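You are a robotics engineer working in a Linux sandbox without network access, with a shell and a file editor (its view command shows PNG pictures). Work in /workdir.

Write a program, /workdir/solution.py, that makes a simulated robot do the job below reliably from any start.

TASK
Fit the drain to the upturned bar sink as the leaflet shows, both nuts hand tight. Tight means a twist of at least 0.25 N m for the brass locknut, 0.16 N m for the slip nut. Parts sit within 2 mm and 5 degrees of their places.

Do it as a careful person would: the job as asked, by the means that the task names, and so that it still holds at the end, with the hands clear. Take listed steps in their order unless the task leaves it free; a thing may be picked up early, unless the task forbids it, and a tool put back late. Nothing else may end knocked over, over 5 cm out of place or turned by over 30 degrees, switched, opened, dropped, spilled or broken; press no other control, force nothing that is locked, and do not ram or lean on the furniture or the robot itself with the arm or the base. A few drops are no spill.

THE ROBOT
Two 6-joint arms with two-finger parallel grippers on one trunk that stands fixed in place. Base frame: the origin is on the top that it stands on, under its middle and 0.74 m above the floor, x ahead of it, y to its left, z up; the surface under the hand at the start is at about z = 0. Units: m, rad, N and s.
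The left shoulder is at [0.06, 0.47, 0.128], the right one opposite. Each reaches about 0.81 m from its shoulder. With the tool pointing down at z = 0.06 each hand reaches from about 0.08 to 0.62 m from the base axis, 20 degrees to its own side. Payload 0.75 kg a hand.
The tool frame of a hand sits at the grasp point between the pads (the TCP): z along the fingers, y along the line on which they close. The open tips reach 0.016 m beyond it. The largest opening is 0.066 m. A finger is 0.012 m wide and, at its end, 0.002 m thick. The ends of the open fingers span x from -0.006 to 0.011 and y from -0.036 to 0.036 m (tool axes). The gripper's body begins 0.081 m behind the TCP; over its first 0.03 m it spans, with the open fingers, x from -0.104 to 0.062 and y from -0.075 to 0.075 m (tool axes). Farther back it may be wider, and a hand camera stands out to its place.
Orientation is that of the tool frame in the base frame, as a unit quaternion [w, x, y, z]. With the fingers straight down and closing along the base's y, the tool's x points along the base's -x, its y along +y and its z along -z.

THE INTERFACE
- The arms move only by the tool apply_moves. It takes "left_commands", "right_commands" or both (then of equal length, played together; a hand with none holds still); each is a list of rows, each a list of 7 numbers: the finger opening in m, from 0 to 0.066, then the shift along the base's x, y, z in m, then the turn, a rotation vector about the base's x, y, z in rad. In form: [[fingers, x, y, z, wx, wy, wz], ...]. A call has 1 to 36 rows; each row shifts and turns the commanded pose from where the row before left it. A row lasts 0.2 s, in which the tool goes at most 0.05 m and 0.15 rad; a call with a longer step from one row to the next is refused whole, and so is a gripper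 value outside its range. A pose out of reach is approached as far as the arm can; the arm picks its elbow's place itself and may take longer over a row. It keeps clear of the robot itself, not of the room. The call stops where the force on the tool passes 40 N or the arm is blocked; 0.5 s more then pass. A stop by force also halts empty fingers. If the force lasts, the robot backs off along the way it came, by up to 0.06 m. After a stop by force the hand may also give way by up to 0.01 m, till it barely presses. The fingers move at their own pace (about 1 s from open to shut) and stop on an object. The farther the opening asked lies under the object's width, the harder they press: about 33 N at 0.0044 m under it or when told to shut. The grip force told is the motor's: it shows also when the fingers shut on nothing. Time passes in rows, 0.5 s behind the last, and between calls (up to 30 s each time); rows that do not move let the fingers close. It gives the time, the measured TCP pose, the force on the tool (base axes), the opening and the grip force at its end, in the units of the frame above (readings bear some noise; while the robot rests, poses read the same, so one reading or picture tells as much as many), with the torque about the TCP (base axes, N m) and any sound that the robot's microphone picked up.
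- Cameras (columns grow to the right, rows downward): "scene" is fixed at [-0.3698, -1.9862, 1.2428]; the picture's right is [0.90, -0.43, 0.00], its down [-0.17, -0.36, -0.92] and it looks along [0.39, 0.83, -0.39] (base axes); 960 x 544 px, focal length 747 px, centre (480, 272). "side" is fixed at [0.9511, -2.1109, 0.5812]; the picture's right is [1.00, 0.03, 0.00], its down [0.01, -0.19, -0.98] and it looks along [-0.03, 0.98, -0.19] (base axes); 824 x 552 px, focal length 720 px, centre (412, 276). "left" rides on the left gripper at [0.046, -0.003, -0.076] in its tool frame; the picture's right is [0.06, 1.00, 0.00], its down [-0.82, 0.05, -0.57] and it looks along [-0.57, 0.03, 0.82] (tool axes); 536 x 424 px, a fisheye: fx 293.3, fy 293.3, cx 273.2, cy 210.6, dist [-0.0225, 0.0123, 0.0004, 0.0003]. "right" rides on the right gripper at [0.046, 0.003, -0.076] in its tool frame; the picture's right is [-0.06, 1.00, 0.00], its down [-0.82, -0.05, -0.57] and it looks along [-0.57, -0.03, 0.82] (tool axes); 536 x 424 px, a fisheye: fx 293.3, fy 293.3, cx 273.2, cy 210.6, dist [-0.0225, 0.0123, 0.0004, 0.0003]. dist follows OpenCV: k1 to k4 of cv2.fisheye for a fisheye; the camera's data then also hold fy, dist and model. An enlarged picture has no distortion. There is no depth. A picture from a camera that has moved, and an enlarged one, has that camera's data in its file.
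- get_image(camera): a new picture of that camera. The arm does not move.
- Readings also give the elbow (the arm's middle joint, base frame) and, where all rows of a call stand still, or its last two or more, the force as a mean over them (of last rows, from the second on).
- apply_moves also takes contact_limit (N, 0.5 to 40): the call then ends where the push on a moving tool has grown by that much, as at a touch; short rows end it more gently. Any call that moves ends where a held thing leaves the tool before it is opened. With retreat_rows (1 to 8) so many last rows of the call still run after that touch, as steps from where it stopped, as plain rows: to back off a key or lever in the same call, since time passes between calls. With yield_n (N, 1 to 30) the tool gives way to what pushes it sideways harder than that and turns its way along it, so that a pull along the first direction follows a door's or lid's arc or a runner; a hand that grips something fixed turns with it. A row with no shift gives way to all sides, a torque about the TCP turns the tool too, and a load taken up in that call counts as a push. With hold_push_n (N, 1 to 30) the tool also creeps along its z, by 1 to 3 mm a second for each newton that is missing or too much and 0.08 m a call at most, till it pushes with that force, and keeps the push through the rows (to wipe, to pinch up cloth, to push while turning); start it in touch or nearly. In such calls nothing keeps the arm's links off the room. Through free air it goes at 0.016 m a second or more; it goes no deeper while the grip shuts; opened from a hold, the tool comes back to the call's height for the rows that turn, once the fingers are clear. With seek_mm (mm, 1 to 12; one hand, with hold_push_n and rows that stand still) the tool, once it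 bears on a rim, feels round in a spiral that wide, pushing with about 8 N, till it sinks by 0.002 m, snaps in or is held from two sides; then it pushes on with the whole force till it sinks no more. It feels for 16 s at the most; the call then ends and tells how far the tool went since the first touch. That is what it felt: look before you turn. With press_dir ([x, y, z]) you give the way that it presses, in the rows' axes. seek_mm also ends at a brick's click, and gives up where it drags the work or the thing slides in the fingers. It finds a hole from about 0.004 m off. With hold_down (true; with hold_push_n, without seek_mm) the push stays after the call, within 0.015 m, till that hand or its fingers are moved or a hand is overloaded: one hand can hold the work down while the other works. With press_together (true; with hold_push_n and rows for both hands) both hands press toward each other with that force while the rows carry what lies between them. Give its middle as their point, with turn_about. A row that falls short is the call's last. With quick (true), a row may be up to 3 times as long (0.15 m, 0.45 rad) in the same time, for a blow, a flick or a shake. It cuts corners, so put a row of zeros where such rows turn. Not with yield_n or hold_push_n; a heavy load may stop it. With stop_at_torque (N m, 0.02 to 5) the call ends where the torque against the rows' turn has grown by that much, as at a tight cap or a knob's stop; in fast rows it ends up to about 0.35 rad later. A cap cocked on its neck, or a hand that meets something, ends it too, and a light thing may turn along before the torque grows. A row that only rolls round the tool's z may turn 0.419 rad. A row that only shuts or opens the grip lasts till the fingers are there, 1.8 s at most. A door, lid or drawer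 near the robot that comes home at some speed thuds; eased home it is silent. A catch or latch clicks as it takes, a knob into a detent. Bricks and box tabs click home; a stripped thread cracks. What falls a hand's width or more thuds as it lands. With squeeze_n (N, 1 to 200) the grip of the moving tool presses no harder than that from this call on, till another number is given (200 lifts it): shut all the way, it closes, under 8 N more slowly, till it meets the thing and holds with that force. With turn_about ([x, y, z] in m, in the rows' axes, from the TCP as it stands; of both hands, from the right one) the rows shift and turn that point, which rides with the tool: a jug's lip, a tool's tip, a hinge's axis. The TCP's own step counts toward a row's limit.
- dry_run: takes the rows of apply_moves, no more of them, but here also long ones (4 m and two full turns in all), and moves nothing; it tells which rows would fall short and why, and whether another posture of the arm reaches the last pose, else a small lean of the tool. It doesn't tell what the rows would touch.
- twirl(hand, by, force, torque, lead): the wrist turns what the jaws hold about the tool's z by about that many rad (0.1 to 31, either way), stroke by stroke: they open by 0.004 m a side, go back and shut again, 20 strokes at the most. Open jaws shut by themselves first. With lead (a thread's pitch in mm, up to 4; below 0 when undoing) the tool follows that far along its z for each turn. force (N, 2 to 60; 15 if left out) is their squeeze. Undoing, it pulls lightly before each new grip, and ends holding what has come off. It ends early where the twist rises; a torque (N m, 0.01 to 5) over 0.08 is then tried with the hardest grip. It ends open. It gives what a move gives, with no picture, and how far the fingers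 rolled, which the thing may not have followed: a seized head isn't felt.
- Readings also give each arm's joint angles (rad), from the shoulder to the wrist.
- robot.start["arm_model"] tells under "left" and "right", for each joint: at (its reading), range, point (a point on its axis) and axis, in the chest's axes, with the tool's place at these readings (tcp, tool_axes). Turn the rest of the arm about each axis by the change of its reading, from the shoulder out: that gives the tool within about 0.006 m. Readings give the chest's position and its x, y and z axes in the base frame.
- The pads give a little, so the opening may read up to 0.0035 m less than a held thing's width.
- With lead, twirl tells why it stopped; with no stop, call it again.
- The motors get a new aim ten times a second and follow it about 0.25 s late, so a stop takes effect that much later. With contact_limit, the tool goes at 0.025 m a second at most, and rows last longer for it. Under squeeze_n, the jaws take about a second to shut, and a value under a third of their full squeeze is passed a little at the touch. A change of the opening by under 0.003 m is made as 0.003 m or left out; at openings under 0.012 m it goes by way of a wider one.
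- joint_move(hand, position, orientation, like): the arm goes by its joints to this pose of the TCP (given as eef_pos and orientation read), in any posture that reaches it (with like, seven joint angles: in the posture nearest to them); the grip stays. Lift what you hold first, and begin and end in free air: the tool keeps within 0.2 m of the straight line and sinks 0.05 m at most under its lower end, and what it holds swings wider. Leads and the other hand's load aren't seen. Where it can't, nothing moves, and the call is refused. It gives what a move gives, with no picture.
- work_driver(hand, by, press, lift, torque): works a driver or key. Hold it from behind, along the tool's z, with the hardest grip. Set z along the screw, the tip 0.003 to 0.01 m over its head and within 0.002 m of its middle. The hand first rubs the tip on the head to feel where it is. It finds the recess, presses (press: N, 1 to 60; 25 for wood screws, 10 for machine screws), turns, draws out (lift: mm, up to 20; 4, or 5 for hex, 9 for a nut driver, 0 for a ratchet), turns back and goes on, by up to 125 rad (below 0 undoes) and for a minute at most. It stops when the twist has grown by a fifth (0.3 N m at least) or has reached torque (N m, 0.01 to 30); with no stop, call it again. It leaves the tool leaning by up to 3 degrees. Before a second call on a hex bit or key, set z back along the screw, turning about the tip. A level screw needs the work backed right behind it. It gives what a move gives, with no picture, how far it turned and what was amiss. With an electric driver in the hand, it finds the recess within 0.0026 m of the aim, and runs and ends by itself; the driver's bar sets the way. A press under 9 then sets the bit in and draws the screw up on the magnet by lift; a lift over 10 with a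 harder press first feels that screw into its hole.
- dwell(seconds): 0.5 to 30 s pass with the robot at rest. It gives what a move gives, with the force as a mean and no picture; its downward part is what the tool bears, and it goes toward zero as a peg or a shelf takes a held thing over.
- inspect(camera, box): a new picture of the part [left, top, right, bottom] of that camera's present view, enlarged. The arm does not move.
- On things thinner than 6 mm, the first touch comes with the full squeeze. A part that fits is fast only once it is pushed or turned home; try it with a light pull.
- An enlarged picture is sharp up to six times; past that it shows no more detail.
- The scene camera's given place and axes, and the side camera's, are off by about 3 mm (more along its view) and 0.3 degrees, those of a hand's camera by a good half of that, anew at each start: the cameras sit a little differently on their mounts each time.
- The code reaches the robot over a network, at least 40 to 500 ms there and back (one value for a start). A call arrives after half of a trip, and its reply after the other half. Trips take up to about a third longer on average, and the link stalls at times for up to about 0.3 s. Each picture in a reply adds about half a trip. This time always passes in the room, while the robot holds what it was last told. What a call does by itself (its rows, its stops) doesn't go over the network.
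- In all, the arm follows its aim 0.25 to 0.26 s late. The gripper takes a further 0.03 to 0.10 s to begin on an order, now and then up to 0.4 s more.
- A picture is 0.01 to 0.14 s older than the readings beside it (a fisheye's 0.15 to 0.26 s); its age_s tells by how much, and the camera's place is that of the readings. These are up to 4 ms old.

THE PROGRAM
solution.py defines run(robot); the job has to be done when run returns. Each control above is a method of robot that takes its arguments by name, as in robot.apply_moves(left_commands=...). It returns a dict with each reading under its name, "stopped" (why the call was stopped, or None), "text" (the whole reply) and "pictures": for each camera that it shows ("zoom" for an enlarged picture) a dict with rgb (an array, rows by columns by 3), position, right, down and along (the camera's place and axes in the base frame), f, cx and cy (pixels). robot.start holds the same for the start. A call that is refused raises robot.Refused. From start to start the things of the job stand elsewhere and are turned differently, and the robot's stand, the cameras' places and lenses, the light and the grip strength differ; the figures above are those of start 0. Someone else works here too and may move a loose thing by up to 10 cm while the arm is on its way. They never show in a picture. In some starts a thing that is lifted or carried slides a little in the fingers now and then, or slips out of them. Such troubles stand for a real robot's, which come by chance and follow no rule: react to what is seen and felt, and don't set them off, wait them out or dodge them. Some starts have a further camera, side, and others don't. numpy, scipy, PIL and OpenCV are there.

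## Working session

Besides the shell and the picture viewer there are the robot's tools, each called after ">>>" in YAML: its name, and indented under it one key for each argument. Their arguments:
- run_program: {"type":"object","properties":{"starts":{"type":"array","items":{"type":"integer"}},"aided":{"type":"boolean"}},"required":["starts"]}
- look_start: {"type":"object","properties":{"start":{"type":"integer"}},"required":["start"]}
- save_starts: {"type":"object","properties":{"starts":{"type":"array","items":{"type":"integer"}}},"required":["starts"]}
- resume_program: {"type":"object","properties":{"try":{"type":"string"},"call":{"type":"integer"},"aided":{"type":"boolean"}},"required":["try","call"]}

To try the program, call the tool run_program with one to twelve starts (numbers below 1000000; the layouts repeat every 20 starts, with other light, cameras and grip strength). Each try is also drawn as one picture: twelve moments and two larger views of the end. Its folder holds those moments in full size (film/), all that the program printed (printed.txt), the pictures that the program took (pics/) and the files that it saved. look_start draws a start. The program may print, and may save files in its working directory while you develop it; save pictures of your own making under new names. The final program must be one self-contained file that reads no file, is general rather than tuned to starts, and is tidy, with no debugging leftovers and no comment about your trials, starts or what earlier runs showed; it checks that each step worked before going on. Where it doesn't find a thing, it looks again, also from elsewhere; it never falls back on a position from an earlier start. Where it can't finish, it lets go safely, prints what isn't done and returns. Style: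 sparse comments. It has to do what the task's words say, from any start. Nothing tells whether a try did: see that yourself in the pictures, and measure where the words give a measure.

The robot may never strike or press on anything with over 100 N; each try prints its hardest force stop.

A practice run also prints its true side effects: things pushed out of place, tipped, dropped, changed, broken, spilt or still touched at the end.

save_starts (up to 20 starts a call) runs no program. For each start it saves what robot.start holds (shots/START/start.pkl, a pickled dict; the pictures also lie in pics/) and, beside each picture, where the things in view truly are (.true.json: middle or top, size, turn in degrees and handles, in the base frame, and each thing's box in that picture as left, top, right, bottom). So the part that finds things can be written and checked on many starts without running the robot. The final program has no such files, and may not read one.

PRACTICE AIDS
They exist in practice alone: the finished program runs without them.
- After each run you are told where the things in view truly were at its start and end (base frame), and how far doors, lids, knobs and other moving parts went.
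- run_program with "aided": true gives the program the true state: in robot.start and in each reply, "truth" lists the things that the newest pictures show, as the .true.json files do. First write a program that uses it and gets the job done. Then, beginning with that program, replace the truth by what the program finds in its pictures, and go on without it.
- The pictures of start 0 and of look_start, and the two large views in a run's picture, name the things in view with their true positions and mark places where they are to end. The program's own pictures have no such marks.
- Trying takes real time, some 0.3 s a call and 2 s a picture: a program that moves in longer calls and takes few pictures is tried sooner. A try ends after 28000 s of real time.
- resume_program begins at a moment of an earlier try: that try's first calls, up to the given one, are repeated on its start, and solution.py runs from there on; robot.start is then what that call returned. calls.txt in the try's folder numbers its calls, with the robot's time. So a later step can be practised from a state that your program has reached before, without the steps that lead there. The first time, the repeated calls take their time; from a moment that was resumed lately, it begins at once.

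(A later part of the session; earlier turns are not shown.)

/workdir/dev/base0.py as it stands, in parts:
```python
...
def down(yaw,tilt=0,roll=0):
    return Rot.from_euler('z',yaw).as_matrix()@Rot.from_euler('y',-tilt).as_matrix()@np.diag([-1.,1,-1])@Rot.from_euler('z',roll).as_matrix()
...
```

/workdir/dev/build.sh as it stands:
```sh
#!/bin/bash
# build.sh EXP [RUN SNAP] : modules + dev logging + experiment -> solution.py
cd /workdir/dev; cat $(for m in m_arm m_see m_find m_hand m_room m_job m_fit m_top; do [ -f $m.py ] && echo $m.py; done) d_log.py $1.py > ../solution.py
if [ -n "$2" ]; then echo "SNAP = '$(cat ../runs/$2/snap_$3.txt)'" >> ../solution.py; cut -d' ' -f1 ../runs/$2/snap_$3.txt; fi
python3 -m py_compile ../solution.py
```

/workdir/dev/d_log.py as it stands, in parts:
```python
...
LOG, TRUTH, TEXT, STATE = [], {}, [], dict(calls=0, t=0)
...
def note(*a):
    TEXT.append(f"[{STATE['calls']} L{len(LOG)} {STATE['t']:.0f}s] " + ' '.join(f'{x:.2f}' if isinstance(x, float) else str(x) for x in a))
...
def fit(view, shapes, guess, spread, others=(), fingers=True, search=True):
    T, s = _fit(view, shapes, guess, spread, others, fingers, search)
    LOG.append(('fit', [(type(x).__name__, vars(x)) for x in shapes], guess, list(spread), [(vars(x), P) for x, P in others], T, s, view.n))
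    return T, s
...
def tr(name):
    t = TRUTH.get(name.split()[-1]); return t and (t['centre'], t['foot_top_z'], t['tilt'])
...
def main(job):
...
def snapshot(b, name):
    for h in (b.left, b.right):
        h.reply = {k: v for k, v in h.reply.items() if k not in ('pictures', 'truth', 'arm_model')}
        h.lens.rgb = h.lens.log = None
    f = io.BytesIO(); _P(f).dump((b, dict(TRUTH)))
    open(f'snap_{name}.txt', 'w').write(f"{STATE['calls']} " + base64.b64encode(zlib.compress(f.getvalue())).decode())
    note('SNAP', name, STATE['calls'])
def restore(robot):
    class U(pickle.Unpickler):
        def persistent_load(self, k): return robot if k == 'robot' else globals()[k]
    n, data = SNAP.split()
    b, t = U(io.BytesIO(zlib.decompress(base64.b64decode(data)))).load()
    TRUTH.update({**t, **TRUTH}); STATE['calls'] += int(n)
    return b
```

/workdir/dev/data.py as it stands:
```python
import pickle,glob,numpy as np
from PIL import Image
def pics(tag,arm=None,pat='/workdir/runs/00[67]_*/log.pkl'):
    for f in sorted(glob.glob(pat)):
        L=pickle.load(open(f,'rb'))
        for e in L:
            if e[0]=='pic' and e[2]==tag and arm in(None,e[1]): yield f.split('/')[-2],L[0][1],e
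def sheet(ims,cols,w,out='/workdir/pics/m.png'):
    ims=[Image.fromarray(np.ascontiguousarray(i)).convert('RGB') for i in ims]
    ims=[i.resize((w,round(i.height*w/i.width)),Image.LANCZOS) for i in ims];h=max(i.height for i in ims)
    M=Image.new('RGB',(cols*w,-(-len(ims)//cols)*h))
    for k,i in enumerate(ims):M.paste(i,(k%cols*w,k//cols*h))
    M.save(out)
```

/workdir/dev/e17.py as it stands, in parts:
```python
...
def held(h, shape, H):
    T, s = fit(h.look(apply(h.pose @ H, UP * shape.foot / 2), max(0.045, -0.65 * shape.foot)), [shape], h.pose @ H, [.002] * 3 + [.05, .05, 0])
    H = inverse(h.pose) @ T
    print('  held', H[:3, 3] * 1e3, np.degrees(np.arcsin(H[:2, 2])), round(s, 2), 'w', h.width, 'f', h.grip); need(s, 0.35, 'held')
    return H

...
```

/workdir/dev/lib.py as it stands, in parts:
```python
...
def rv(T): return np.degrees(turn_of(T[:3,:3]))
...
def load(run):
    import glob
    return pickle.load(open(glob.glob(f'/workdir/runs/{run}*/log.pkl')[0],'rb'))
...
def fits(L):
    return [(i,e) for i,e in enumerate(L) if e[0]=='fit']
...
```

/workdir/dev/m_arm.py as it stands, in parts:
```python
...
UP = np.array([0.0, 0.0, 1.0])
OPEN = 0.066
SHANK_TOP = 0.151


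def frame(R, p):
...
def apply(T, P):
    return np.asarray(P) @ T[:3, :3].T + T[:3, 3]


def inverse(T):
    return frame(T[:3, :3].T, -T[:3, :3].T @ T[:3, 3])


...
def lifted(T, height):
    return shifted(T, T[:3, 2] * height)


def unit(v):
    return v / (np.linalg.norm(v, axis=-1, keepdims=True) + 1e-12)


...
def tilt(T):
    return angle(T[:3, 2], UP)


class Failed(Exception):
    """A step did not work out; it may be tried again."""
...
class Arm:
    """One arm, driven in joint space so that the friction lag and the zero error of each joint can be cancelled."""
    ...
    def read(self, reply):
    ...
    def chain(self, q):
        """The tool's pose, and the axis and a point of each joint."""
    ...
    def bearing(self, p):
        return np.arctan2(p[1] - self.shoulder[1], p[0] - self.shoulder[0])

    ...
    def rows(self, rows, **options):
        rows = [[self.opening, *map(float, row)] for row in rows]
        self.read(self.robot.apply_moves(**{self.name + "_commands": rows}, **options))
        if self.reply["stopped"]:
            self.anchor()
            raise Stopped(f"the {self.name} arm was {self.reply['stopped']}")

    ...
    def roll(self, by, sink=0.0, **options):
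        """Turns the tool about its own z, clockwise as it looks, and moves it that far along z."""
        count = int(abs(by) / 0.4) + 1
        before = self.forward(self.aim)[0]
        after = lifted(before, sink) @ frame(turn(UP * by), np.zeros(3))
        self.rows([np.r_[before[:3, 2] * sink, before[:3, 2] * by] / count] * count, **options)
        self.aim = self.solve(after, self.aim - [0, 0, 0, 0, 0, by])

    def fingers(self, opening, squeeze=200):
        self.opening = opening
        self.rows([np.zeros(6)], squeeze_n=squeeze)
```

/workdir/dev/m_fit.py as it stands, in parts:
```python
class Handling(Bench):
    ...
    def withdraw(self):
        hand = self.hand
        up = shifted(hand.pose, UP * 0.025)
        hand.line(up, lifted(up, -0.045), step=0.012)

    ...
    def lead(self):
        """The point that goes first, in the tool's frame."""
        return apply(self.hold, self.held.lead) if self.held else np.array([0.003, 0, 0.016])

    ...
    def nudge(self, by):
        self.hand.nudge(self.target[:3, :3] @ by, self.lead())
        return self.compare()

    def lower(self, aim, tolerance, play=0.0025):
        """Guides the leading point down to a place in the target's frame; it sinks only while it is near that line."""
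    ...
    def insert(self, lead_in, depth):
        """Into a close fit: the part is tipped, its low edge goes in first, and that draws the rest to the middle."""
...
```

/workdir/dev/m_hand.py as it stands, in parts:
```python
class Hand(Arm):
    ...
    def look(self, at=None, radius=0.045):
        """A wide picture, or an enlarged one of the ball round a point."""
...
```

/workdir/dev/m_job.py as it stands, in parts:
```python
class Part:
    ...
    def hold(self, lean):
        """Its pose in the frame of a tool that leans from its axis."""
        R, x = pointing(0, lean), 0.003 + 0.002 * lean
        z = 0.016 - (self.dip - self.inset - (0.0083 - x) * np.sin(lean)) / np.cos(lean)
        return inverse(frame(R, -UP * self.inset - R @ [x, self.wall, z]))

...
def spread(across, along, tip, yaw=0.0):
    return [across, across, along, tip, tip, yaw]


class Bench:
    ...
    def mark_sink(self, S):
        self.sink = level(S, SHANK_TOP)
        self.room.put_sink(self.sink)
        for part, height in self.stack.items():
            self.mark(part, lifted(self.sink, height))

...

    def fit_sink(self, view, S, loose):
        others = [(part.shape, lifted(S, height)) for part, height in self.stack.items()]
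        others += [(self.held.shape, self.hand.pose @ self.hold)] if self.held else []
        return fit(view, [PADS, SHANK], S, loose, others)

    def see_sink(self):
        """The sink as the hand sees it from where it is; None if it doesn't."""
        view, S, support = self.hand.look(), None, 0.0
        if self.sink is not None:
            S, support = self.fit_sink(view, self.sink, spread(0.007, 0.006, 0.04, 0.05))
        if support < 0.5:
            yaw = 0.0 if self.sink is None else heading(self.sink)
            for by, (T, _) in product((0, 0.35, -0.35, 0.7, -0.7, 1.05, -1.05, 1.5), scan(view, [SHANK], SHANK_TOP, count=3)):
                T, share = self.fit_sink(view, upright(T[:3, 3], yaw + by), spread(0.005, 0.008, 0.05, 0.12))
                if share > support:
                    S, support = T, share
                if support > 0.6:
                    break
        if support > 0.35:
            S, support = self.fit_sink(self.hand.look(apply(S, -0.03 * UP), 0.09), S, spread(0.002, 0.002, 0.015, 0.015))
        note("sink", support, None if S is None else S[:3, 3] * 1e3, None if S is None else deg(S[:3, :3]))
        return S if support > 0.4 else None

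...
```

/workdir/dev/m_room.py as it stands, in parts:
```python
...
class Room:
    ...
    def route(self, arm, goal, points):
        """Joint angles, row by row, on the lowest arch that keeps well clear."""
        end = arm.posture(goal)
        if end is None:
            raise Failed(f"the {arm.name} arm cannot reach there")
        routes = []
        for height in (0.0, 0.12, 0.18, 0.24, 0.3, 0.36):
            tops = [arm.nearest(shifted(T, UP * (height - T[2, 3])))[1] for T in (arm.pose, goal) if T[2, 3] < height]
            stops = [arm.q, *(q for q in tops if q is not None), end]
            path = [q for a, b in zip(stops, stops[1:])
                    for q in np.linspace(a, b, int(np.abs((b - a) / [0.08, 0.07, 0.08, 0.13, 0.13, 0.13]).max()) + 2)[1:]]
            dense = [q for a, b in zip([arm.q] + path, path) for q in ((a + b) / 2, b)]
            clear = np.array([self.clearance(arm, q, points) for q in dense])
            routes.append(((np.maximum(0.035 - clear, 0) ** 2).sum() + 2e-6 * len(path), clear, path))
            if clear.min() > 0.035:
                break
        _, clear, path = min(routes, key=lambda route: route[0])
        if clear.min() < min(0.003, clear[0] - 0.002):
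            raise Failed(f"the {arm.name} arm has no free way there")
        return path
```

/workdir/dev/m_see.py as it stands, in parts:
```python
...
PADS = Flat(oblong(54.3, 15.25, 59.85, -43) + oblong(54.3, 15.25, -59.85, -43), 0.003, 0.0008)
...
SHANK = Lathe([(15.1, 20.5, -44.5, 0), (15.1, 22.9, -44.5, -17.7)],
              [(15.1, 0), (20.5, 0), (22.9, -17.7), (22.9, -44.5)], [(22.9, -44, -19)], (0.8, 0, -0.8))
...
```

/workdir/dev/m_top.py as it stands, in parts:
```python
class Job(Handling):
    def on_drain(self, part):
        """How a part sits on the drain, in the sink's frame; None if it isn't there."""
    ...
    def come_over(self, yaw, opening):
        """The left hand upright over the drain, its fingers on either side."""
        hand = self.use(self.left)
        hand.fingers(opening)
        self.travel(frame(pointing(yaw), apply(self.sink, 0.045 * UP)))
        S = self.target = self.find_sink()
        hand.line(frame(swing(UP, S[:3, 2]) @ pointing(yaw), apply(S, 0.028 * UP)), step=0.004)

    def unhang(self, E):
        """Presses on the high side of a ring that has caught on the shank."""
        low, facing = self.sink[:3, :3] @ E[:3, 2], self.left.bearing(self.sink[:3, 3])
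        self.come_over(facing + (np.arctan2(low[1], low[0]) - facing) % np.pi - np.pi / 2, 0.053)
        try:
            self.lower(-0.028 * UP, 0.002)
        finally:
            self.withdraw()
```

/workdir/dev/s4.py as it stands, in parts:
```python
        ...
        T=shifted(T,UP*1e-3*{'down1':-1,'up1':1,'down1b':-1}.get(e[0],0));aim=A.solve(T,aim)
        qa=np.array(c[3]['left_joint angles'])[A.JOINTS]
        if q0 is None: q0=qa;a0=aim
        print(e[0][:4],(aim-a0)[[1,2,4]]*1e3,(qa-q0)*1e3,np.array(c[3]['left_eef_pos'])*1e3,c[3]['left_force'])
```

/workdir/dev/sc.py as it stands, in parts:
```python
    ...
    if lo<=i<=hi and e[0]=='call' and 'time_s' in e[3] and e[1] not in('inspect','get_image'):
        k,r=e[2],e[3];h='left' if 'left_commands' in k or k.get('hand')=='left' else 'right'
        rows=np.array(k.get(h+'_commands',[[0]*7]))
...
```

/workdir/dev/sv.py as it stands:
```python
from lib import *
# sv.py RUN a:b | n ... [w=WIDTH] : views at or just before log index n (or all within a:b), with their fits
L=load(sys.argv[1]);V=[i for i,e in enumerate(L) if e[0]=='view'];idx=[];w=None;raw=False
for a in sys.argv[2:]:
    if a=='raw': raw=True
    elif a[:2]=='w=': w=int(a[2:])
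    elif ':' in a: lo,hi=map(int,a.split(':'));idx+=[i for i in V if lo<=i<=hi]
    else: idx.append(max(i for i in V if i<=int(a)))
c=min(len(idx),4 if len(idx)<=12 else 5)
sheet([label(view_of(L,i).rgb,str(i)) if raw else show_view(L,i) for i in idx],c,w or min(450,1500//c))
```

```bash
cd /workdir/dev; grep -v "on?" ../runs/043_start8/trace.txt | cut -c1-150 | head -30; python3 - <<'E'
from lib import *
L=load('043_start8');print([i for i,e in enumerate(L) if e[0]=='view'])
E
```

```text
[85 L6 0s] sink 0.77 [253.6  80.9 150.8] [ 0.2 -0.1 -0.3]
[86 L17 0s]   on drain gasket 0.77 [ -1.4   0.3 -27.8] [-20.7   6.5] ([0.251, 0.091, 0.122], [0.103, 0.141], 23)
[90 L25 121s] sink 0.77 [252.4  80.2 149.7] [ 0.2 -0.  -0.4]
[92 L29 124s]   rel [ 2.8  3.6 10.9] [0.1 0.1]  0.77 H [ 3.  0. 16.] S [252.3  80.4 149.4] [ 0.2 -0.1] F [ 1.1 -0.5  3. ]
[94 L33 126s]   rel [-2.4 -0.4  8.9] [-1.4 -0.7]  0.76 H [ 3.  0. 16.] S [252.5  80.3 149.3] [ 0.1 -0.2] F [ 1.4 -1.9  3.8]
[96 L37 129s]   rel [-2.1  1.5  3. ] [-1.3 -0.3]  0.77 H [ 3.  0. 16.] S [252.5  80.6 149.4] [ 0.2 -0.1] F [ 2.1 -1.7  3.9]
[98 L41 131s]   rel [-2.8  0.7 -3.6] [-1.4 -0.6]  0.78 H [ 3.  0. 16.] S [252.6  80.3 149.4] [ 0.1 -0.2] F [ 0.4 -1.5  2.3]
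[100 L45 133s]   rel [-1.9 -0.  -6.3] [-1.1 -0.9]  0.77 H [ 3.  0. 16.] S [252.4  80.3 149.2] [ 0.2 -0.2] F [-0.4 -0.2  3.5]
[102 L49 135s]   rel [ -2.7   1.6 -11.5] [-1.3 -0.6]  0.77 H [ 3.  0. 16.] S [252.3  80.6 149.2] [ 0.2 -0.2] F [ 0.4 -2.1  3.3]
[104 L53 137s]   rel [ -2.3   0.9 -13.4] [-1.2 -0.8]  0.78 H [ 3.  0. 16.] S [252.4  80.3 149.1] [ 0.1 -0.2] F [ 0.9 -1.5  3. ]
[106 L57 139s]   rel [ -2.2   0.8 -13.8] [-1.2 -0.8]  0.79 H [ 3.  0. 16.] S [252.4  80.2 149.2] [ 0.1 -0.2] F [ 1.2 -1.1  1.7]
[108 L61 141s]   rel [ -1.6   0.3 -15.6] [-1.  -1.1]  0.78 H [ 3.  0. 16.] S [252.4  80.4 149.3] [ 0.1 -0.2] F [ 1.3 -1.3  4.3]
[110 L65 142s]   rel [ -0.4  -0.1 -17. ] [-0.6 -1.2]  0.78 H [ 3.  0. 16.] S [252.4  80.4 149.2] [ 0.2 -0.2] F [ 2.1 -1.8  2.9]
[112 L69 144s]   rel [  2.    0.9 -17.6] [-0.  -0.9]  0.78 H [ 3.  0. 16.] S [252.3  80.3 149.4] [ 0.1 -0.2] F [-0.3  0.   2.6]
[114 L73 146s]   rel [  1.   -0.3 -23.6] [-0.1 -1.5]  0.83 H [ 3.  0. 16.] S [252.3  80.5 149.1] [ 0.1 -0.2] F [ 2.4 -2.5  3.2]
[116 L77 149s]   rel [  0.9  -0.2 -29.2] [-0.3 -1.9]  0.81 H [ 3.  0. 16.] S [252.5  80.5 149.2] [ 0.1 -0.1] F [ 4.4 -5.7  4.7]
[118 L81 151s]   rel [  0.6   0.6 -33.5] [-0.4 -2. ]  0.78 H [ 3.  0. 16.] S [252.3  80.6 149.3] [ 0.1 -0.1] F [ 4.  -3.9  3.4]
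[121 L88 154s] sink 0.77 [251.4  81.  150. ] [ 0.2 -0.1 -0.5]
[122 L99 154s]   on drain gasket 0.76 [ -2.1   0.3 -28. ] [-21.2   8.2] ([0.249, 0.091, 0.122], [0.103, 0.141], 24)
[126 L107 158s] sink 0.77 [251.1  81.1 149.8] [ 0.1 -0.1 -0.5]
[128 L111 161s]   rel [-0.2  4.7  6.7] [-0.3  0.6]  0.78 H [ 3.  0. 16.] S [251.2  81.1 149.4] [ 0.2 -0.1] F [-0.8 -0.3  3.1]
[130 L115 163s]   rel [-2.1  2.8  6.6] [-0.9  0. ]  0.76 H [ 3.  0. 16.] S [251.   81.3 149.5] [ 0.2 -0.1] F [-3.1  4.4 -1. ]
[132 L119 165s]   rel [-1.8 -0.3  2.8] [-1.  -0.9]  0.75 H [ 3.  0. 16.] S [250.9  81.1 149.5] [ 0.2 -0.1] F [ 0.2 -1.2  3. ]
[134 L123 167s]   rel [-2.5  1.3 -4.4] [-1.1 -0.8]  0.77 H [ 3.  0. 16.] S [251.1  81.3 149.4] [ 0.2 -0.1] F [-0.2 -2.5  2.9]
[136 L127 170s]   rel [ -2.3   1.  -10.6] [-1.  -1.1]  0.78 H [ 3.  0. 16.] S [251.   81.4 149.4] [ 0.2 -0.2] F [ 1.8 -2.   2.7]
[138 L131 172s]   rel [ -2.3   1.  -13.2] [-0.9 -1.1]  0.77 H [ 3.  0. 16.] S [250.8  81.2 149.4] [ 0.1 -0.2] F [ 1.  -2.6  2.4]
[140 L135 174s]   rel [ -1.6   1.2 -17.9] [-0.7 -1.3]  0.81 H [ 3.  0. 16.] S [251.1  81.4 149.3] [ 0.1 -0.2] F [ 3.1 -4.1  3.5]
[142 L139 176s]   rel [  0.5   0.3 -18.5] [-0.2 -1.5]  0.81 H [ 3.  0. 16.] S [251.   81.3 149.3] [ 0.1 -0.2] F [ 0.5 -0.5  2. ]
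[144 L143 177s]   rel [  1.1  -0.8 -18.7] [ 0.  -1.9]  0.80 H [ 3.  0. 16.] S [251.1  81.2 149.5] [ 0.1 -0.2] F [ 0.5 -2.5  1.4]
[146 L147 179s]   rel [  2.   -0.5 -23.6] [ 0.1 -2.2]  0.81 H [ 3.  0. 16.] S [251.   81.5 149.2] [ 0.1 -0.1] F [ 2.4 -4.9  3.5]
[1, 4, 7, 20, 23, 27, 31, 35, 39, 43, 47, 51, 55, 59, 63, 67, 71, 75, 79, 83, 86, 89, 102, 105, 109, 113, 117, 121, 125, 129, 133, 137, 141, 145, 149, 153, 157, 160, 163, 176, 179, 183, 187, 191, 195, 199, 203, 207, 211, 215, 219, 223, 227, 231, 235]
```

```bash
cd /workdir/dev; python3 sv.py 043_start8 7 51 59 63 67 71 75 79 83 raw w=500; python3 - <<'E'
import cv2
im=cv2.imread('/workdir/pics/m.png');print(im.shape)
E
```

```text
(1500, 2000, 3)
```

View /workdir/pics/m.png

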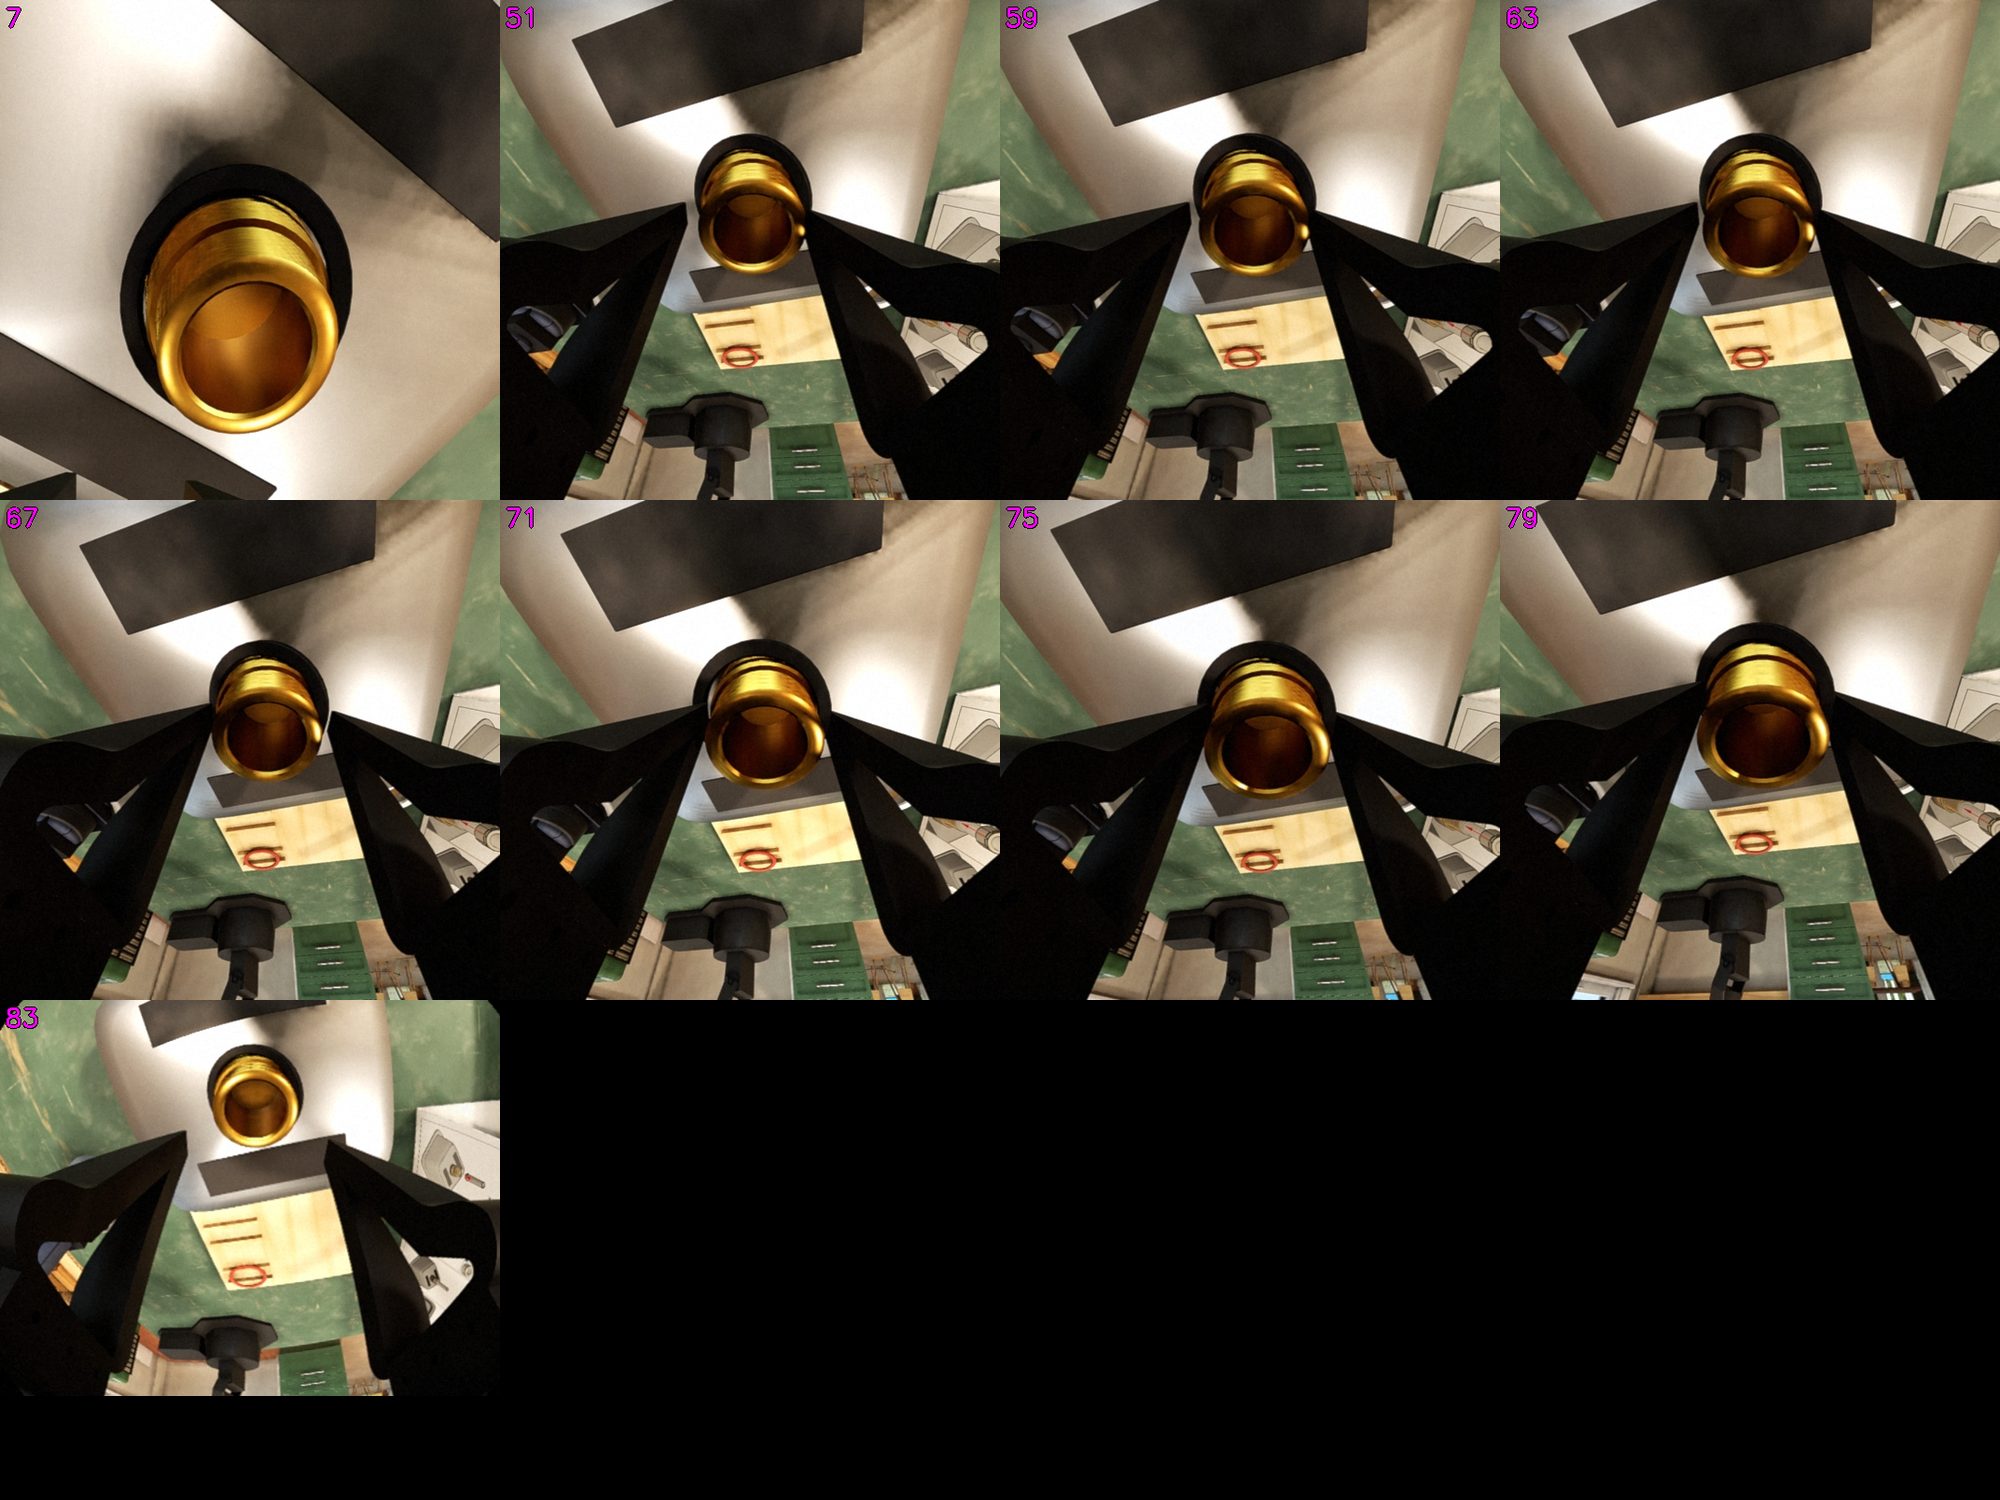

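```bash
cd /workdir/runs; cat 040_start8/printed.txt 041_start8/printed.txt 042_start8/printed.txt | cut -c1-170; cat ../dev/e26.py; grep -n "gasket" ../runs/0{0,1}*/printed.txt | grep -i "w \|width\|held" | head
```

```text
-0.25 0.016 [ 0.4  0.  18.3] ([0.253, 0.091, 0.122], [0.107, 0.137], 24)
[  2.6   0.7 -27.5] [21.2  9.4] [0.9 0.5 0. ]
real 21 cpu 1 pictures 9
[ -4.5   2.  -12.4] [ 0.9 -1.7  3.5] ([0.251, 0.091, 0.122], [0.103, 0.141], 23)
[ -4.4   1.5 -15.2] [ 1.9 -2.9  2.4] ([0.251, 0.091, 0.122], [0.103, 0.141], 23)
[ -4.4   2.1 -19.8] [5.5 1.6 2.9] ([0.249, 0.092, 0.132], [0.128, 0.136], 2)
[ -4.8   1.1 -21.7] [ 5.3 -1.4  3.8] ([0.248, 0.091, 0.132], [0.128, 0.137], 2)
[ -5.3   1.2 -24.8] [ 9.3 -7.9  7.7] ([0.248, 0.091, 0.133], [0.128, 0.137], 3)
[ -5.3   1.3 -27.4] [ 5.6 -1.6  2.2] ([0.248, 0.091, 0.136], [0.126, 0.145], 9)
[ -4.7  -0.6 -23.5] [-25.9   5.3] ([0.246, 0.092, 0.141], [0.113, 0.169], 38)
real 76 cpu 3 pictures 33
[ -9.    3.5 -11.8] [ 0.8 -2.   3.9] ([0.251, 0.091, 0.122], [0.103, 0.141], 23)
[ -8.6   2.9 -15.1] [ 1.8 -1.5  4.6] ([0.251, 0.09, 0.122], [0.106, 0.138], 18)
[ -8.2   2.7 -16.8] [ 1.7 -2.5 11.2] ([0.252, 0.09, 0.121], [0.107, 0.136], 18)
[ -7.1   2.2 -20. ] [ 0.9 -1.5  6.7] ([0.252, 0.09, 0.122], [0.107, 0.136], 17)
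[ -4.5   2.1 -24.3] [ 0.3 -0.2  2.7] ([0.252, 0.09, 0.122], [0.107, 0.136], 16)
[ -3.4   1.  -25.6] [0.2 0.9 1.3] ([0.252, 0.09, 0.122], [0.107, 0.136], 16)
[  0.4   0.3 -27.9] [ 7.8 13.4] ([0.252, 0.09, 0.122], [0.107, 0.136], 16)
real 36 cpu 2 pictures 19


TIP, OPENING, OFF = -0.25, 0.016, 0.0
def job(robot):
    b = restore(robot); hand, part = b.hand, b.gasket
    side = unit(hand.pose[:3, 1] * [1, 1, 0]); yaw = np.arctan2(-side[0], side[1])
    R = turn(np.cross(UP, side) * TIP) @ b.target[:3, :3]
    hand.line(grip(frame(R, apply(b.target, UP * 0.028) - R @ part.lead), b.hold, yaw), step=0.004)
    b.compare()
    tips = apply(hand.pose, grid((-2.3, 8.3), [0], [16]))[:, 2].min() - apply(hand.pose, b.lead())[2]
    at = b.lower(UP * (0.003 - tips) + b.target[:3, :3].T @ side * OFF, 0.0008)
    b.held = None
    hand.fingers(OPENING); hand.look(apply(b.target, -0.02 * UP), 0.06)
    print(TIP, OPENING, at * 1e3, tr('gasket'))
    b.withdraw(); E = b.on_drain(part); print(E[:3, 3] * 1e3, np.degrees(E[:2, 2]), side)
run = main(job)
```

```bash
cd /workdir/dev; cat > e28.py <<'E'


def job(robot):
    b = restore(robot); hand, part = b.hand, b.gasket
    for k in range(3):
        E = b.on_drain(part); print('E', E[:3, 3] * 1e3, np.degrees(E[:2, 2]), tr('gasket'), tr('sink'))
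        if tilt(E) < 0.1: break
        low, facing = b.sink[:3, :3] @ E[:3, 2], b.left.bearing(b.sink[:3, 3])
        b.come_over(facing + (np.arctan2(low[1], low[0]) - facing) % np.pi - np.pi / 2, 0.058)
        hand = b.hand
        low = unit(E[:3, 2] * [1, 1, 0])
        at = b.lower(low * 0.005 - 0.010 * UP, 0.0007)
        print(at * 1e3, low, hand.force, tr('gasket'))
        for r, z in ((0.005, -0.015), (0.005, -0.019), (0.005, -0.022), (0.005, -0.025), (0.002, -.025), (0, -0.025), (0, -0.03), (0, -0.035)):
            by = low * r - at; by[2] = np.clip(z - at[2], -0.005, 0)
            at = b.nudge(by)
            print(at * 1e3, hand.force, tr('gasket'))
        hand.fingers(OPEN)
        b.withdraw()
run = main(job)
E
./build.sh e28 039_start8 gask_put0
```

```text
83
```

>>> resume_program:
  try: "039_start8"
  call: 83
  aided: true

```text
start 8: the program ran to its end; ended at 157 s after 42 calls; force stops 0; side effects: none; picture: runs/044_start8/film.png
truly, at the start (base frame, m): drain gasket middle [0.17, -0.113, 0.023], turned -92.0 degrees; friction washer middle [0.166, -0.209, 0.022], turned -92.0 degrees; flanged tailpiece middle [0.341, -0.169, 0.058], turned -92.0 degrees; brass locknut middle [0.37, -0.261, 0.015], turned -15.0 degrees; slip nut middle [0.37, -0.095, 0.022], turned 117.0 degrees; sink drain leaflet middle [0.522, -0.2, 0.133], turned -90.0 degrees; drain parts board middle [0.251, -0.165, 0.01], turned -92.0 degrees
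truly, at the end (base frame, m): drain gasket middle [0.252, 0.089, 0.108], turned -63.0 degrees; friction washer middle [0.166, -0.209, 0.022], turned -92.0 degrees; flanged tailpiece middle [0.341, -0.169, 0.058], turned -92.0 degrees; brass locknut middle [0.37, -0.261, 0.015], turned -15.0 degrees; slip nut middle [0.37, -0.095, 0.022], turned 117.0 degrees; upturned bar sink middle [0.252, 0.09, 0.076], turned -90.0 degrees; drain parts board middle [0.251, -0.165, 0.01], turned -92.0 degrees; sink drain leaflet middle [0.522, -0.2, 0.133], turned -90.0 degrees
E [ -1.4   0.3 -27.8] [-20.7   6.5] ([0.251, 0.091, 0.122], [0.103, 0.141], 23) ([0.252, 0.09, 0.076], [0.0, 0.151], 0)
[ -4.6   1.6 -10.1] [-1.   0.3  0. ] [ 0.3 -1.7  3.9] ([0.251, 0.091, 0.122], [0.103, 0.141], 23)
[ -5.    1.8 -14.5] [ 0.2 -1.   3.8] ([0.251, 0.09, 0.122], [0.103, 0.14], 22)
[ -4.3   1.4 -20.5] [ 0.5 -2.1  2.4] ([0.252, 0.089, 0.108], [0.105, 0.11], 0)
[ -4.7   1.9 -22.5] [ 1.  -1.4  2.4] ([0.252, 0.089, 0.108], [0.105, 0.11], 0)
[ -5.7   1.5 -25.3] [ 1.3 -2.4  2.3] ([0.252, 0.089, 0.108], [0.105, 0.11], 0)
[ -1.9   1.3 -25.6] [ 0.8 -1.5  1.1] ([0.252, 0.089, 0.108], [0.105, 0.11], 0)
[ -0.3   1.1 -25.9] [ 0.7 -1.   2.4] ([0.252, 0.089, 0.108], [0.105, 0.11], 0)
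[  0.3  -0.2 -29.9] [ 0.8 -2.5  3.6] ([0.252, 0.089, 0.108], [0.105, 0.11], 0)
[  0.3   0.  -35.4] [ 1.4 -2.9  2.8] ([0.252, 0.089, 0.108], [0.105, 0.11], 0)
E [  0.2  -1.2 -42.4] [0.4 1.7] ([0.252, 0.089, 0.108], [0.105, 0.11], 0) ([0.252, 0.09, 0.076], [0.0, 0.151], 0)
real 34 cpu 2 pictures 22
```

```bash
cd /workdir/dev; sed -i 's/if self.held else np.array(\[0.003, 0, 0.016\])/if self.held else 0.016 * UP/' m_fit.py
python3 - <<'E'
s=open('m_top.py').read()
i=s.index('    def unhang')
s=s[:i]+'''    def unhang(self, E):
        """Presses on the high side of a ring that has caught on the shank's ledge, and draws it to the middle."""
        low = unit(E[:3, 2] * [1, 1, 0])
        way, facing = self.sink[:3, :3] @ low, self.left.bearing(self.sink[:3, 3])
        self.come_over(facing + (np.arctan2(way[1], way[0]) - facing) % np.pi - np.pi / 2, 0.058)
        at = self.lower(0.005 * low - 0.01 * UP, 0.0007)
        for aside, height in ((5, -15), (5, -19), (5, -22), (5, -25), (2, -25), (0, -25), (0, -30), (0, -35)):
            off = (aside * low + height * UP) / 1000 - at
            at = self.nudge(np.r_[off[:2], np.clip(off[2], -0.005, 0)])
        self.hand.fingers(OPEN)
        self.withdraw()

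    def see_nut(self, part):
        """Sights the drain, and how far down a nut has come on it."""
        view = self.hand.look(apply(self.target, UP * (self.stack[part] - 0.01)), 0.075)
        S, support = self.fit_sink(view, self.target, spread(0.002, 0.0015, 0.012, 0.015))
        others = [(SHANK, S)] + [(other.shape, lifted(S, height)) for other, height in self.stack.items() if other is not part]
        T, share = fit(view, [part.shape], lifted(S, self.stack[part]), spread(0.0007, 0.0015, 0.01), others)
        E = inverse(S) @ T
        note("  nut", E[:3, 3] * 1e3, np.degrees(E[:2, 2]), share, support, "S", S[:3, 3] * 1e3, "tool", apply(inverse(S) @ self.hand.pose, 0.016 * UP if part is self.locknut else part.hold(0.56)[:3, 3]) * 1e3, tr(part.name), TRUTH[part.name.split()[-1]]['yaw'], tr("sink")[0], TRUTH['sink']['yaw'], "F", self.hand.force, "T", self.hand.torque * 100)
        if min(support, share) < 0.3:
            raise Failed(f"the {part.name} is not to be seen on the drain")
        self.target, self.stack[part] = S, E[2, 3]

    def twist_felt(self):
        """The steady torque with which the work resists being screwed down."""
        self.hand.rows(np.zeros((3, 6)))
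        return self.hand.torque[2]

    def tighten_locknut(self):
        part = self.locknut
        self.come_over(self.left.bearing(self.sink[:3, 3]), OPEN)
        hand = self.hand
        for _ in range(10):
            hand.roll(hand.q[5] - 2.8)
            self.see_nut(part)
            self.lower(UP * (self.stack[part] - 0.008), 0.0008)
            hand.fingers(0.0, 20)
            note("  width", hand.width * 1e3, hand.force)
            if abs(hand.width - part.width) > 0.004:
                raise Failed("the fingers missed the locknut")
            try:
                hand.roll(5.2, 5.2 * PITCH / (2 * np.pi), stop_at_torque=0.3)
                note("  rolled", hand.torque * 100, hand.force)
            except Stopped:
                note("  stopped", hand.q[5], hand.torque * 100, hand.force)
                hand.fingers(0.0, 30)
                for _ in range(10):
                    felt = self.twist_felt()
                    note("   felt", felt, hand.q[5], hand.width * 1e3)
                    if felt > 0.48:
                        hand.fingers(OPEN)
                        self.see_nut(part)
                        return self.withdraw()
                    hand.roll(0.035)
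            hand.fingers(OPEN)
        raise Failed("the locknut does not get tight")
'''
open('m_top.py','w').write(s)
s=open('m_arm.py').read()
s=s.replace("SHANK_TOP = 0.151\n","SHANK_TOP = 0.151\nPITCH = 0.002\n")
open('m_arm.py','w').write(s)
E
cat > e29.py <<'E'


def job(robot):
    b = restore(robot)
    b.tighten_locknut(); b.mark_sink(b.sink)
    snapshot(b, 'lock_tight')
    print(tr('locknut'), tr('sink'))
run = main(job)
E
./build.sh e29 039_start0 lock_done; python3 -c "
import pickle
L=pickle.load(open('/workdir/runs/044_start8/log.pkl','rb'))
print([e[5]['gasket'] for e in L if e[0]=='view'][0])
print([e[3]['text'] for e in L if e[0]=='call'][8])"
```

```text
171
{'name': 'drain gasket', 'centre': [0.251, 0.091, 0.122], 'size': [0.06, 0.06, 0.005], 'yaw': -64.0, 'tilt': 23, 'foot_top_z': [0.103, 0.141]}
1.02 times; it has an f, cx and cy of its own
```

>>> resume_program:
  try: "039_start0"
  call: 171
  aided: true

```text
start 0: the program ran to its end; ended at 170 s after 4 calls; force stops 0; side effects: none; picture: runs/045_start0/film.png
truly, at the start (base frame, m): drain gasket middle [0.285, -0.182, 0.023], turned -87.0 degrees; friction washer middle [0.289, -0.278, 0.022], turned -87.0 degrees; flanged tailpiece middle [0.46, -0.223, 0.058], turned -87.0 degrees; brass locknut middle [0.4, -0.145, 0.019], turned 95.0 degrees; slip nut middle [0.434, -0.305, 0.022], turned -133.0 degrees; drain parts board middle [0.37, -0.227, 0.01], turned -87.0 degrees; sink drain leaflet middle [0.628, -0.242, 0.133], turned -90.0 degrees
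truly, at the end (base frame, m): drain gasket middle [0.352, 0.04, 0.108], turned -45.0 degrees; friction washer middle [0.352, 0.039, 0.112], turned -33.0 degrees; flanged tailpiece middle [0.46, -0.223, 0.058], turned -87.0 degrees; brass locknut middle [0.352, 0.04, 0.127], turned 136.0 degrees; slip nut middle [0.434, -0.305, 0.022], turned -133.0 degrees; drain parts board middle [0.37, -0.227, 0.01], turned -87.0 degrees; sink drain leaflet middle [0.628, -0.242, 0.133], turned -90.0 degrees
FAILED the left arm cannot reach there
real 4 cpu 0 pictures 0
```

```bash
cd /workdir/dev; cat lib.py | head -40; cat > /tmp/t.py <<'E'
import sys; sys.path.insert(0,'/workdir/dev')
from lib import *
import pickle
class R: start=pickle.load(open('/workdir/shots/0/start.pkl','rb'))
a=Arm(R,'left')
for e in (0.2,0.3,0.4,0.5,0.6,0.7,0.8):
    T,ax,P=a.chain(np.array([0,0.5,e,0,1.4,0])); print(e, np.linalg.norm(T[:3,3]-0.2*T[:3,2]-a.shoulder))
print(a.limits)
E
python3 /tmp/t.py; ls /workdir/shots | tr '\n' ' '
```

```text
import os,sys,time
for _m in ('m_arm','m_see','m_find','m_hand','m_room','m_job','m_fit','m_top'):
    _f=f'/workdir/dev/{_m}.py'
    if os.path.exists(_f): exec(compile(open(_f).read(),_f,'exec'))
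from data import *
np.set_printoptions(precision=2,suppress=True,linewidth=200)
def mount_of(S,h):
    w,x,y,z=S[h+'_orientation'];p=S['pictures'][h]
    return inverse(frame(Rotation.from_quat([x,y,z,w]).as_matrix(),S[h+'_eef_pos']))@frame(turn(turn_of(np.array([p['right'],p['down'],p['along']]).T)),p['position'])
def draw(view,items,scale=1,fingers=True):
    im=cv2.resize(view.rgb,None,fx=scale,fy=scale,interpolation=cv2.INTER_CUBIC)
    for shapes,T in items:
        r=edge_profiles(view,shapes,T,(),3,fingers)
        if r is None: continue
        for u in r[2][1]: cv2.circle(im,(int((u[0]*scale-.5)*16),int((u[1]*scale-.5)*16)),14,(0,255,255),-1,cv2.LINE_AA,4)
    return im
def views(tag,arm=None):
    for name,S,e in pics(tag,arm):
        _,h,_,full,zoom,pose,width,truth=e
        M=mount_of(S,h);tool=camera_of(full)@inverse(M)
        v=View(full,tool,M,width)
        T,s=fit(v,[finger_edges(width)],v.tool,[.002]*3+[0]*3,fingers=False)
        M=inverse(T)@v.pose
        yield name,View(full,tool,M,width),(View(zoom,tool,M,width) if zoom else None),truth
def rv(T): return np.degrees(turn_of(T[:3,:3]))
import pickle
def load(run):
    import glob
    return pickle.load(open(glob.glob(f'/workdir/runs/{run}*/log.pkl')[0],'rb'))
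def view_of(L,n):
    e=L[n];p=dict(e[1]);p['rgb']=cv2.imdecode(p['rgb'],1);return View(p,e[2],e[3],e[4])
def shape_of(kind,d):
    x=object.__new__(globals()[kind]);x.__dict__.update(d);return x
def fits(L):
    return [(i,e) for i,e in enumerate(L) if e[0]=='fit']
def label(im,t):
    im=np.ascontiguousarray(im);cv2.putText(im,t,(5,28),0,.9,(0,0,0),4);cv2.putText(im,t,(5,28),0,.9,(255,0,255),2);return im
def show_view(L,n,scale=1):
    v=view_of(L,n);best={}
    for i,e in fits(L):
0.2 0.605730643401427
0.3 0.6049263387516365
0.4 0.6026101823343354
0.5 0.5987879650661171
0.6 0.5934692434164497
0.7 0.5866673156046861
0.8 0.5783991884841678
[[-3.05  3.05]
 [-1.82  1.22]
 [ 0.03  3.11]
 [-3.05  3.05]
 [-1.83  2.2 ]
 [-3.05  3.05]]
0 1 10 11 12 13 14 15 16 17 18 19 2 3 4 5 6 7 8 9 
```

```bash
cd /workdir/dev; sed -i 's/        self.travel(frame(pointing(yaw), apply(self.sink, 0.045 \* UP)))/        self.travel(hand.nearest(frame(pointing(yaw), apply(self.sink, 0.045 * UP)))[0])/' m_top.py; ./build.sh e29 039_start0 lock_done
```

```text
171
```

>>> resume_program:
  try: "039_start0"
  call: 171
  aided: true

```text
start 0: the program ran to its end; ended at 173 s after 7 calls; force stops 0; side effects: none; picture: runs/046_start0/film.png
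truly, at the start (base frame, m): drain gasket middle [0.285, -0.182, 0.023], turned -87.0 degrees; friction washer middle [0.289, -0.278, 0.022], turned -87.0 degrees; flanged tailpiece middle [0.46, -0.223, 0.058], turned -87.0 degrees; brass locknut middle [0.4, -0.145, 0.019], turned 95.0 degrees; slip nut middle [0.434, -0.305, 0.022], turned -133.0 degrees; drain parts board middle [0.37, -0.227, 0.01], turned -87.0 degrees; sink drain leaflet middle [0.628, -0.242, 0.133], turned -90.0 degrees
truly, at the end (base frame, m): drain gasket middle [0.352, 0.04, 0.108], turned -45.0 degrees; friction washer middle [0.352, 0.039, 0.112], turned -33.0 degrees; flanged tailpiece middle [0.46, -0.223, 0.058], turned -87.0 degrees; brass locknut middle [0.352, 0.04, 0.127], turned 136.0 degrees; slip nut middle [0.434, -0.305, 0.022], turned -133.0 degrees; upturned bar sink middle [0.352, 0.04, 0.076], turned -90.0 degrees; drain parts board middle [0.37, -0.227, 0.01], turned -87.0 degrees; sink drain leaflet middle [0.628, -0.242, 0.133], turned -90.0 degrees
FAILED the sink is not to be seen
real 7 cpu 1 pictures 2
```

```bash
cd /workdir/runs; cut -c1-260 046_start0/trace.txt
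```

```text
[176 L9 173s] sink 0.32 [346.7  36.5 145. ] [-1.2  0.6 -0.8]
```

```bash
cd /workdir/dev; python3 sv.py 046_start0 0:20 w=600; python3 - <<'E'
from lib import *
L=load('046_start0')
for i,e in fits(L): print(i,e[6],e[5][:3,3]*1e3,rv(e[5]))
E
```

```text
5 0.7278383374214172 [345.86  30.14 145.75] [ 0.04  0.15 -1.21]
8 0.32181236147880554 [346.72  36.49 145.01] [-1.19  0.59 -0.83]
```

View /workdir/pics/m.png

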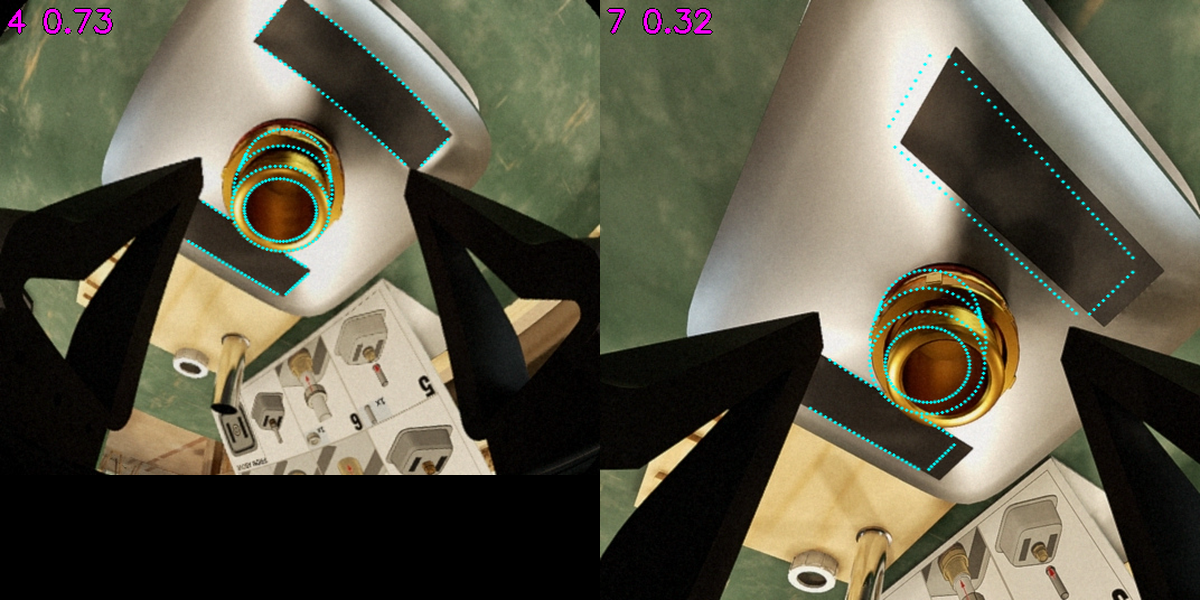

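```bash
cd /workdir/dev; python3 - <<'E'
from lib import *
L=load('046_start0')
for i,e in enumerate(L):
    if e[0]=='call': print(i,e[1],{k:(len(v) if k.endswith('commands') else v) for k,v in e[2].items()},e[3].get('time_s'),e[3].get('left_eef_pos'),e[3].get('left_joint angles'), e[3]['text'][:200].replace('\n','|'))
    if e[0]=='view': print(i,'view',e[1]['position'],e[1].get('age_s'),e[2][:3,3])
print(np.round(L[2][2]['left_commands'],3))
E
```

```text
0 apply_moves {'right_commands': 14} 168.8 [0.2979, 0.4762, 0.2846] [-0.003, -0.393, 0.0, 1.775, -0.028, 1.744, 0.014] time_s: 168.8|left_eef_pos: [0.2979, 0.4762, 0.2846]|left_orientation: [0.009, -0.012, 1.0, 0.013]|left_force: [0.7, 0.1, -0.2]|left_wrist_torque: [0.01, -0.01, 0.02]|left_gripper_width: 0.0659|left_f
1 apply_moves {'left_commands': 1, 'squeeze_n': 200} 169.6 [0.2979, 0.4763, 0.2846] [-0.003, -0.393, 0.0, 1.775, -0.028, 1.744, 0.014] time_s: 169.6|left_eef_pos: [0.2979, 0.4763, 0.2846]|left_orientation: [0.009, -0.012, 1.0, 0.013]|left_force: [0.1, 0.8, 0.4]|left_mean force: [0.45, 0.21, 0.34]|left_wrist_torque: [0.01, 0.0, 0.02]|
2 apply_moves {'left_commands': 14} 173.0 [0.3394, 0.0553, 0.1864] [0.988, 0.536, 0.0, 0.934, -0.026, 1.686, 0.033] time_s: 173.0|left_eef_pos: [0.3394, 0.0553, 0.1864]|left_orientation: [0.001, 0.458, 0.889, 0.014]|left_force: [-8.6, 12.8, -5.2]|left_wrist_torque: [0.17, 0.16, -0.01]|left_gripper_width: 0.0659|lef
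3 get_image {'camera': 'left'} None None None taken
4 view [0.31 0.09 0.26] 0.24 [0.34 0.06 0.19]
6 inspect {'camera': 'left', 'box': [92, 1, 418, 327]} None None None 1.14 times; it has an f, cx and cy of its own
7 view [0.31 0.09 0.26] 0.222 [0.34 0.06 0.19]
[[ 0.07  0.03 -0.02 -0.    0.    0.   -0.07]
 [ 0.07  0.02 -0.02  0.    0.    0.   -0.07]
 [ 0.07  0.02 -0.02 -0.    0.    0.   -0.07]
 [ 0.07  0.01 -0.03 -0.    0.    0.   -0.07]
 [ 0.07  0.01 -0.03 -0.    0.    0.   -0.07]
 [ 0.07  0.01 -0.03 -0.01  0.    0.   -0.07]
 [ 0.07  0.01 -0.03 -0.01  0.    0.   -0.07]
 [ 0.07  0.   -0.03 -0.01  0.    0.   -0.07]
 [ 0.07 -0.   -0.04 -0.01  0.    0.   -0.07]
 [ 0.07 -0.   -0.04 -0.01  0.    0.   -0.07]
 [ 0.07 -0.01 -0.04 -0.01  0.    0.   -0.07]
 [ 0.07 -0.01 -0.04 -0.01  0.    0.   -0.07]
 [ 0.07 -0.02 -0.03 -0.01  0.    0.   -0.07]
 [ 0.07 -0.02 -0.03 -0.01  0.    0.   -0.07]]
```

```bash
cd /workdir/dev; python3 - <<'E'
s=open('m_room.py').read()
s=s.replace("        return path\n","        return path + [end, end]\n")
open('m_room.py','w').write(s)
s=open('m_job.py').read()
old=s[s.index("    def fit_sink"):s.index("    def see_sink")]
new='''    def fit_sink(self, view, S, loose):
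        shapes = [PADS, SHANK] + [part.shape.at(height) for part, height in self.stack.items() if part.shape.foot < -0.01]
        others = [(part.shape, lifted(S, height)) for part, height in self.stack.items() if part.shape.foot > -0.01]
        others += [(self.held.shape, self.hand.pose @ self.hold)] if self.held else []
        return fit(view, shapes, S, loose, others)

'''
s=s.replace(old,new)
open('m_job.py','w').write(s)
E
./build.sh e29 039_start0 lock_done
```

```text
171
```

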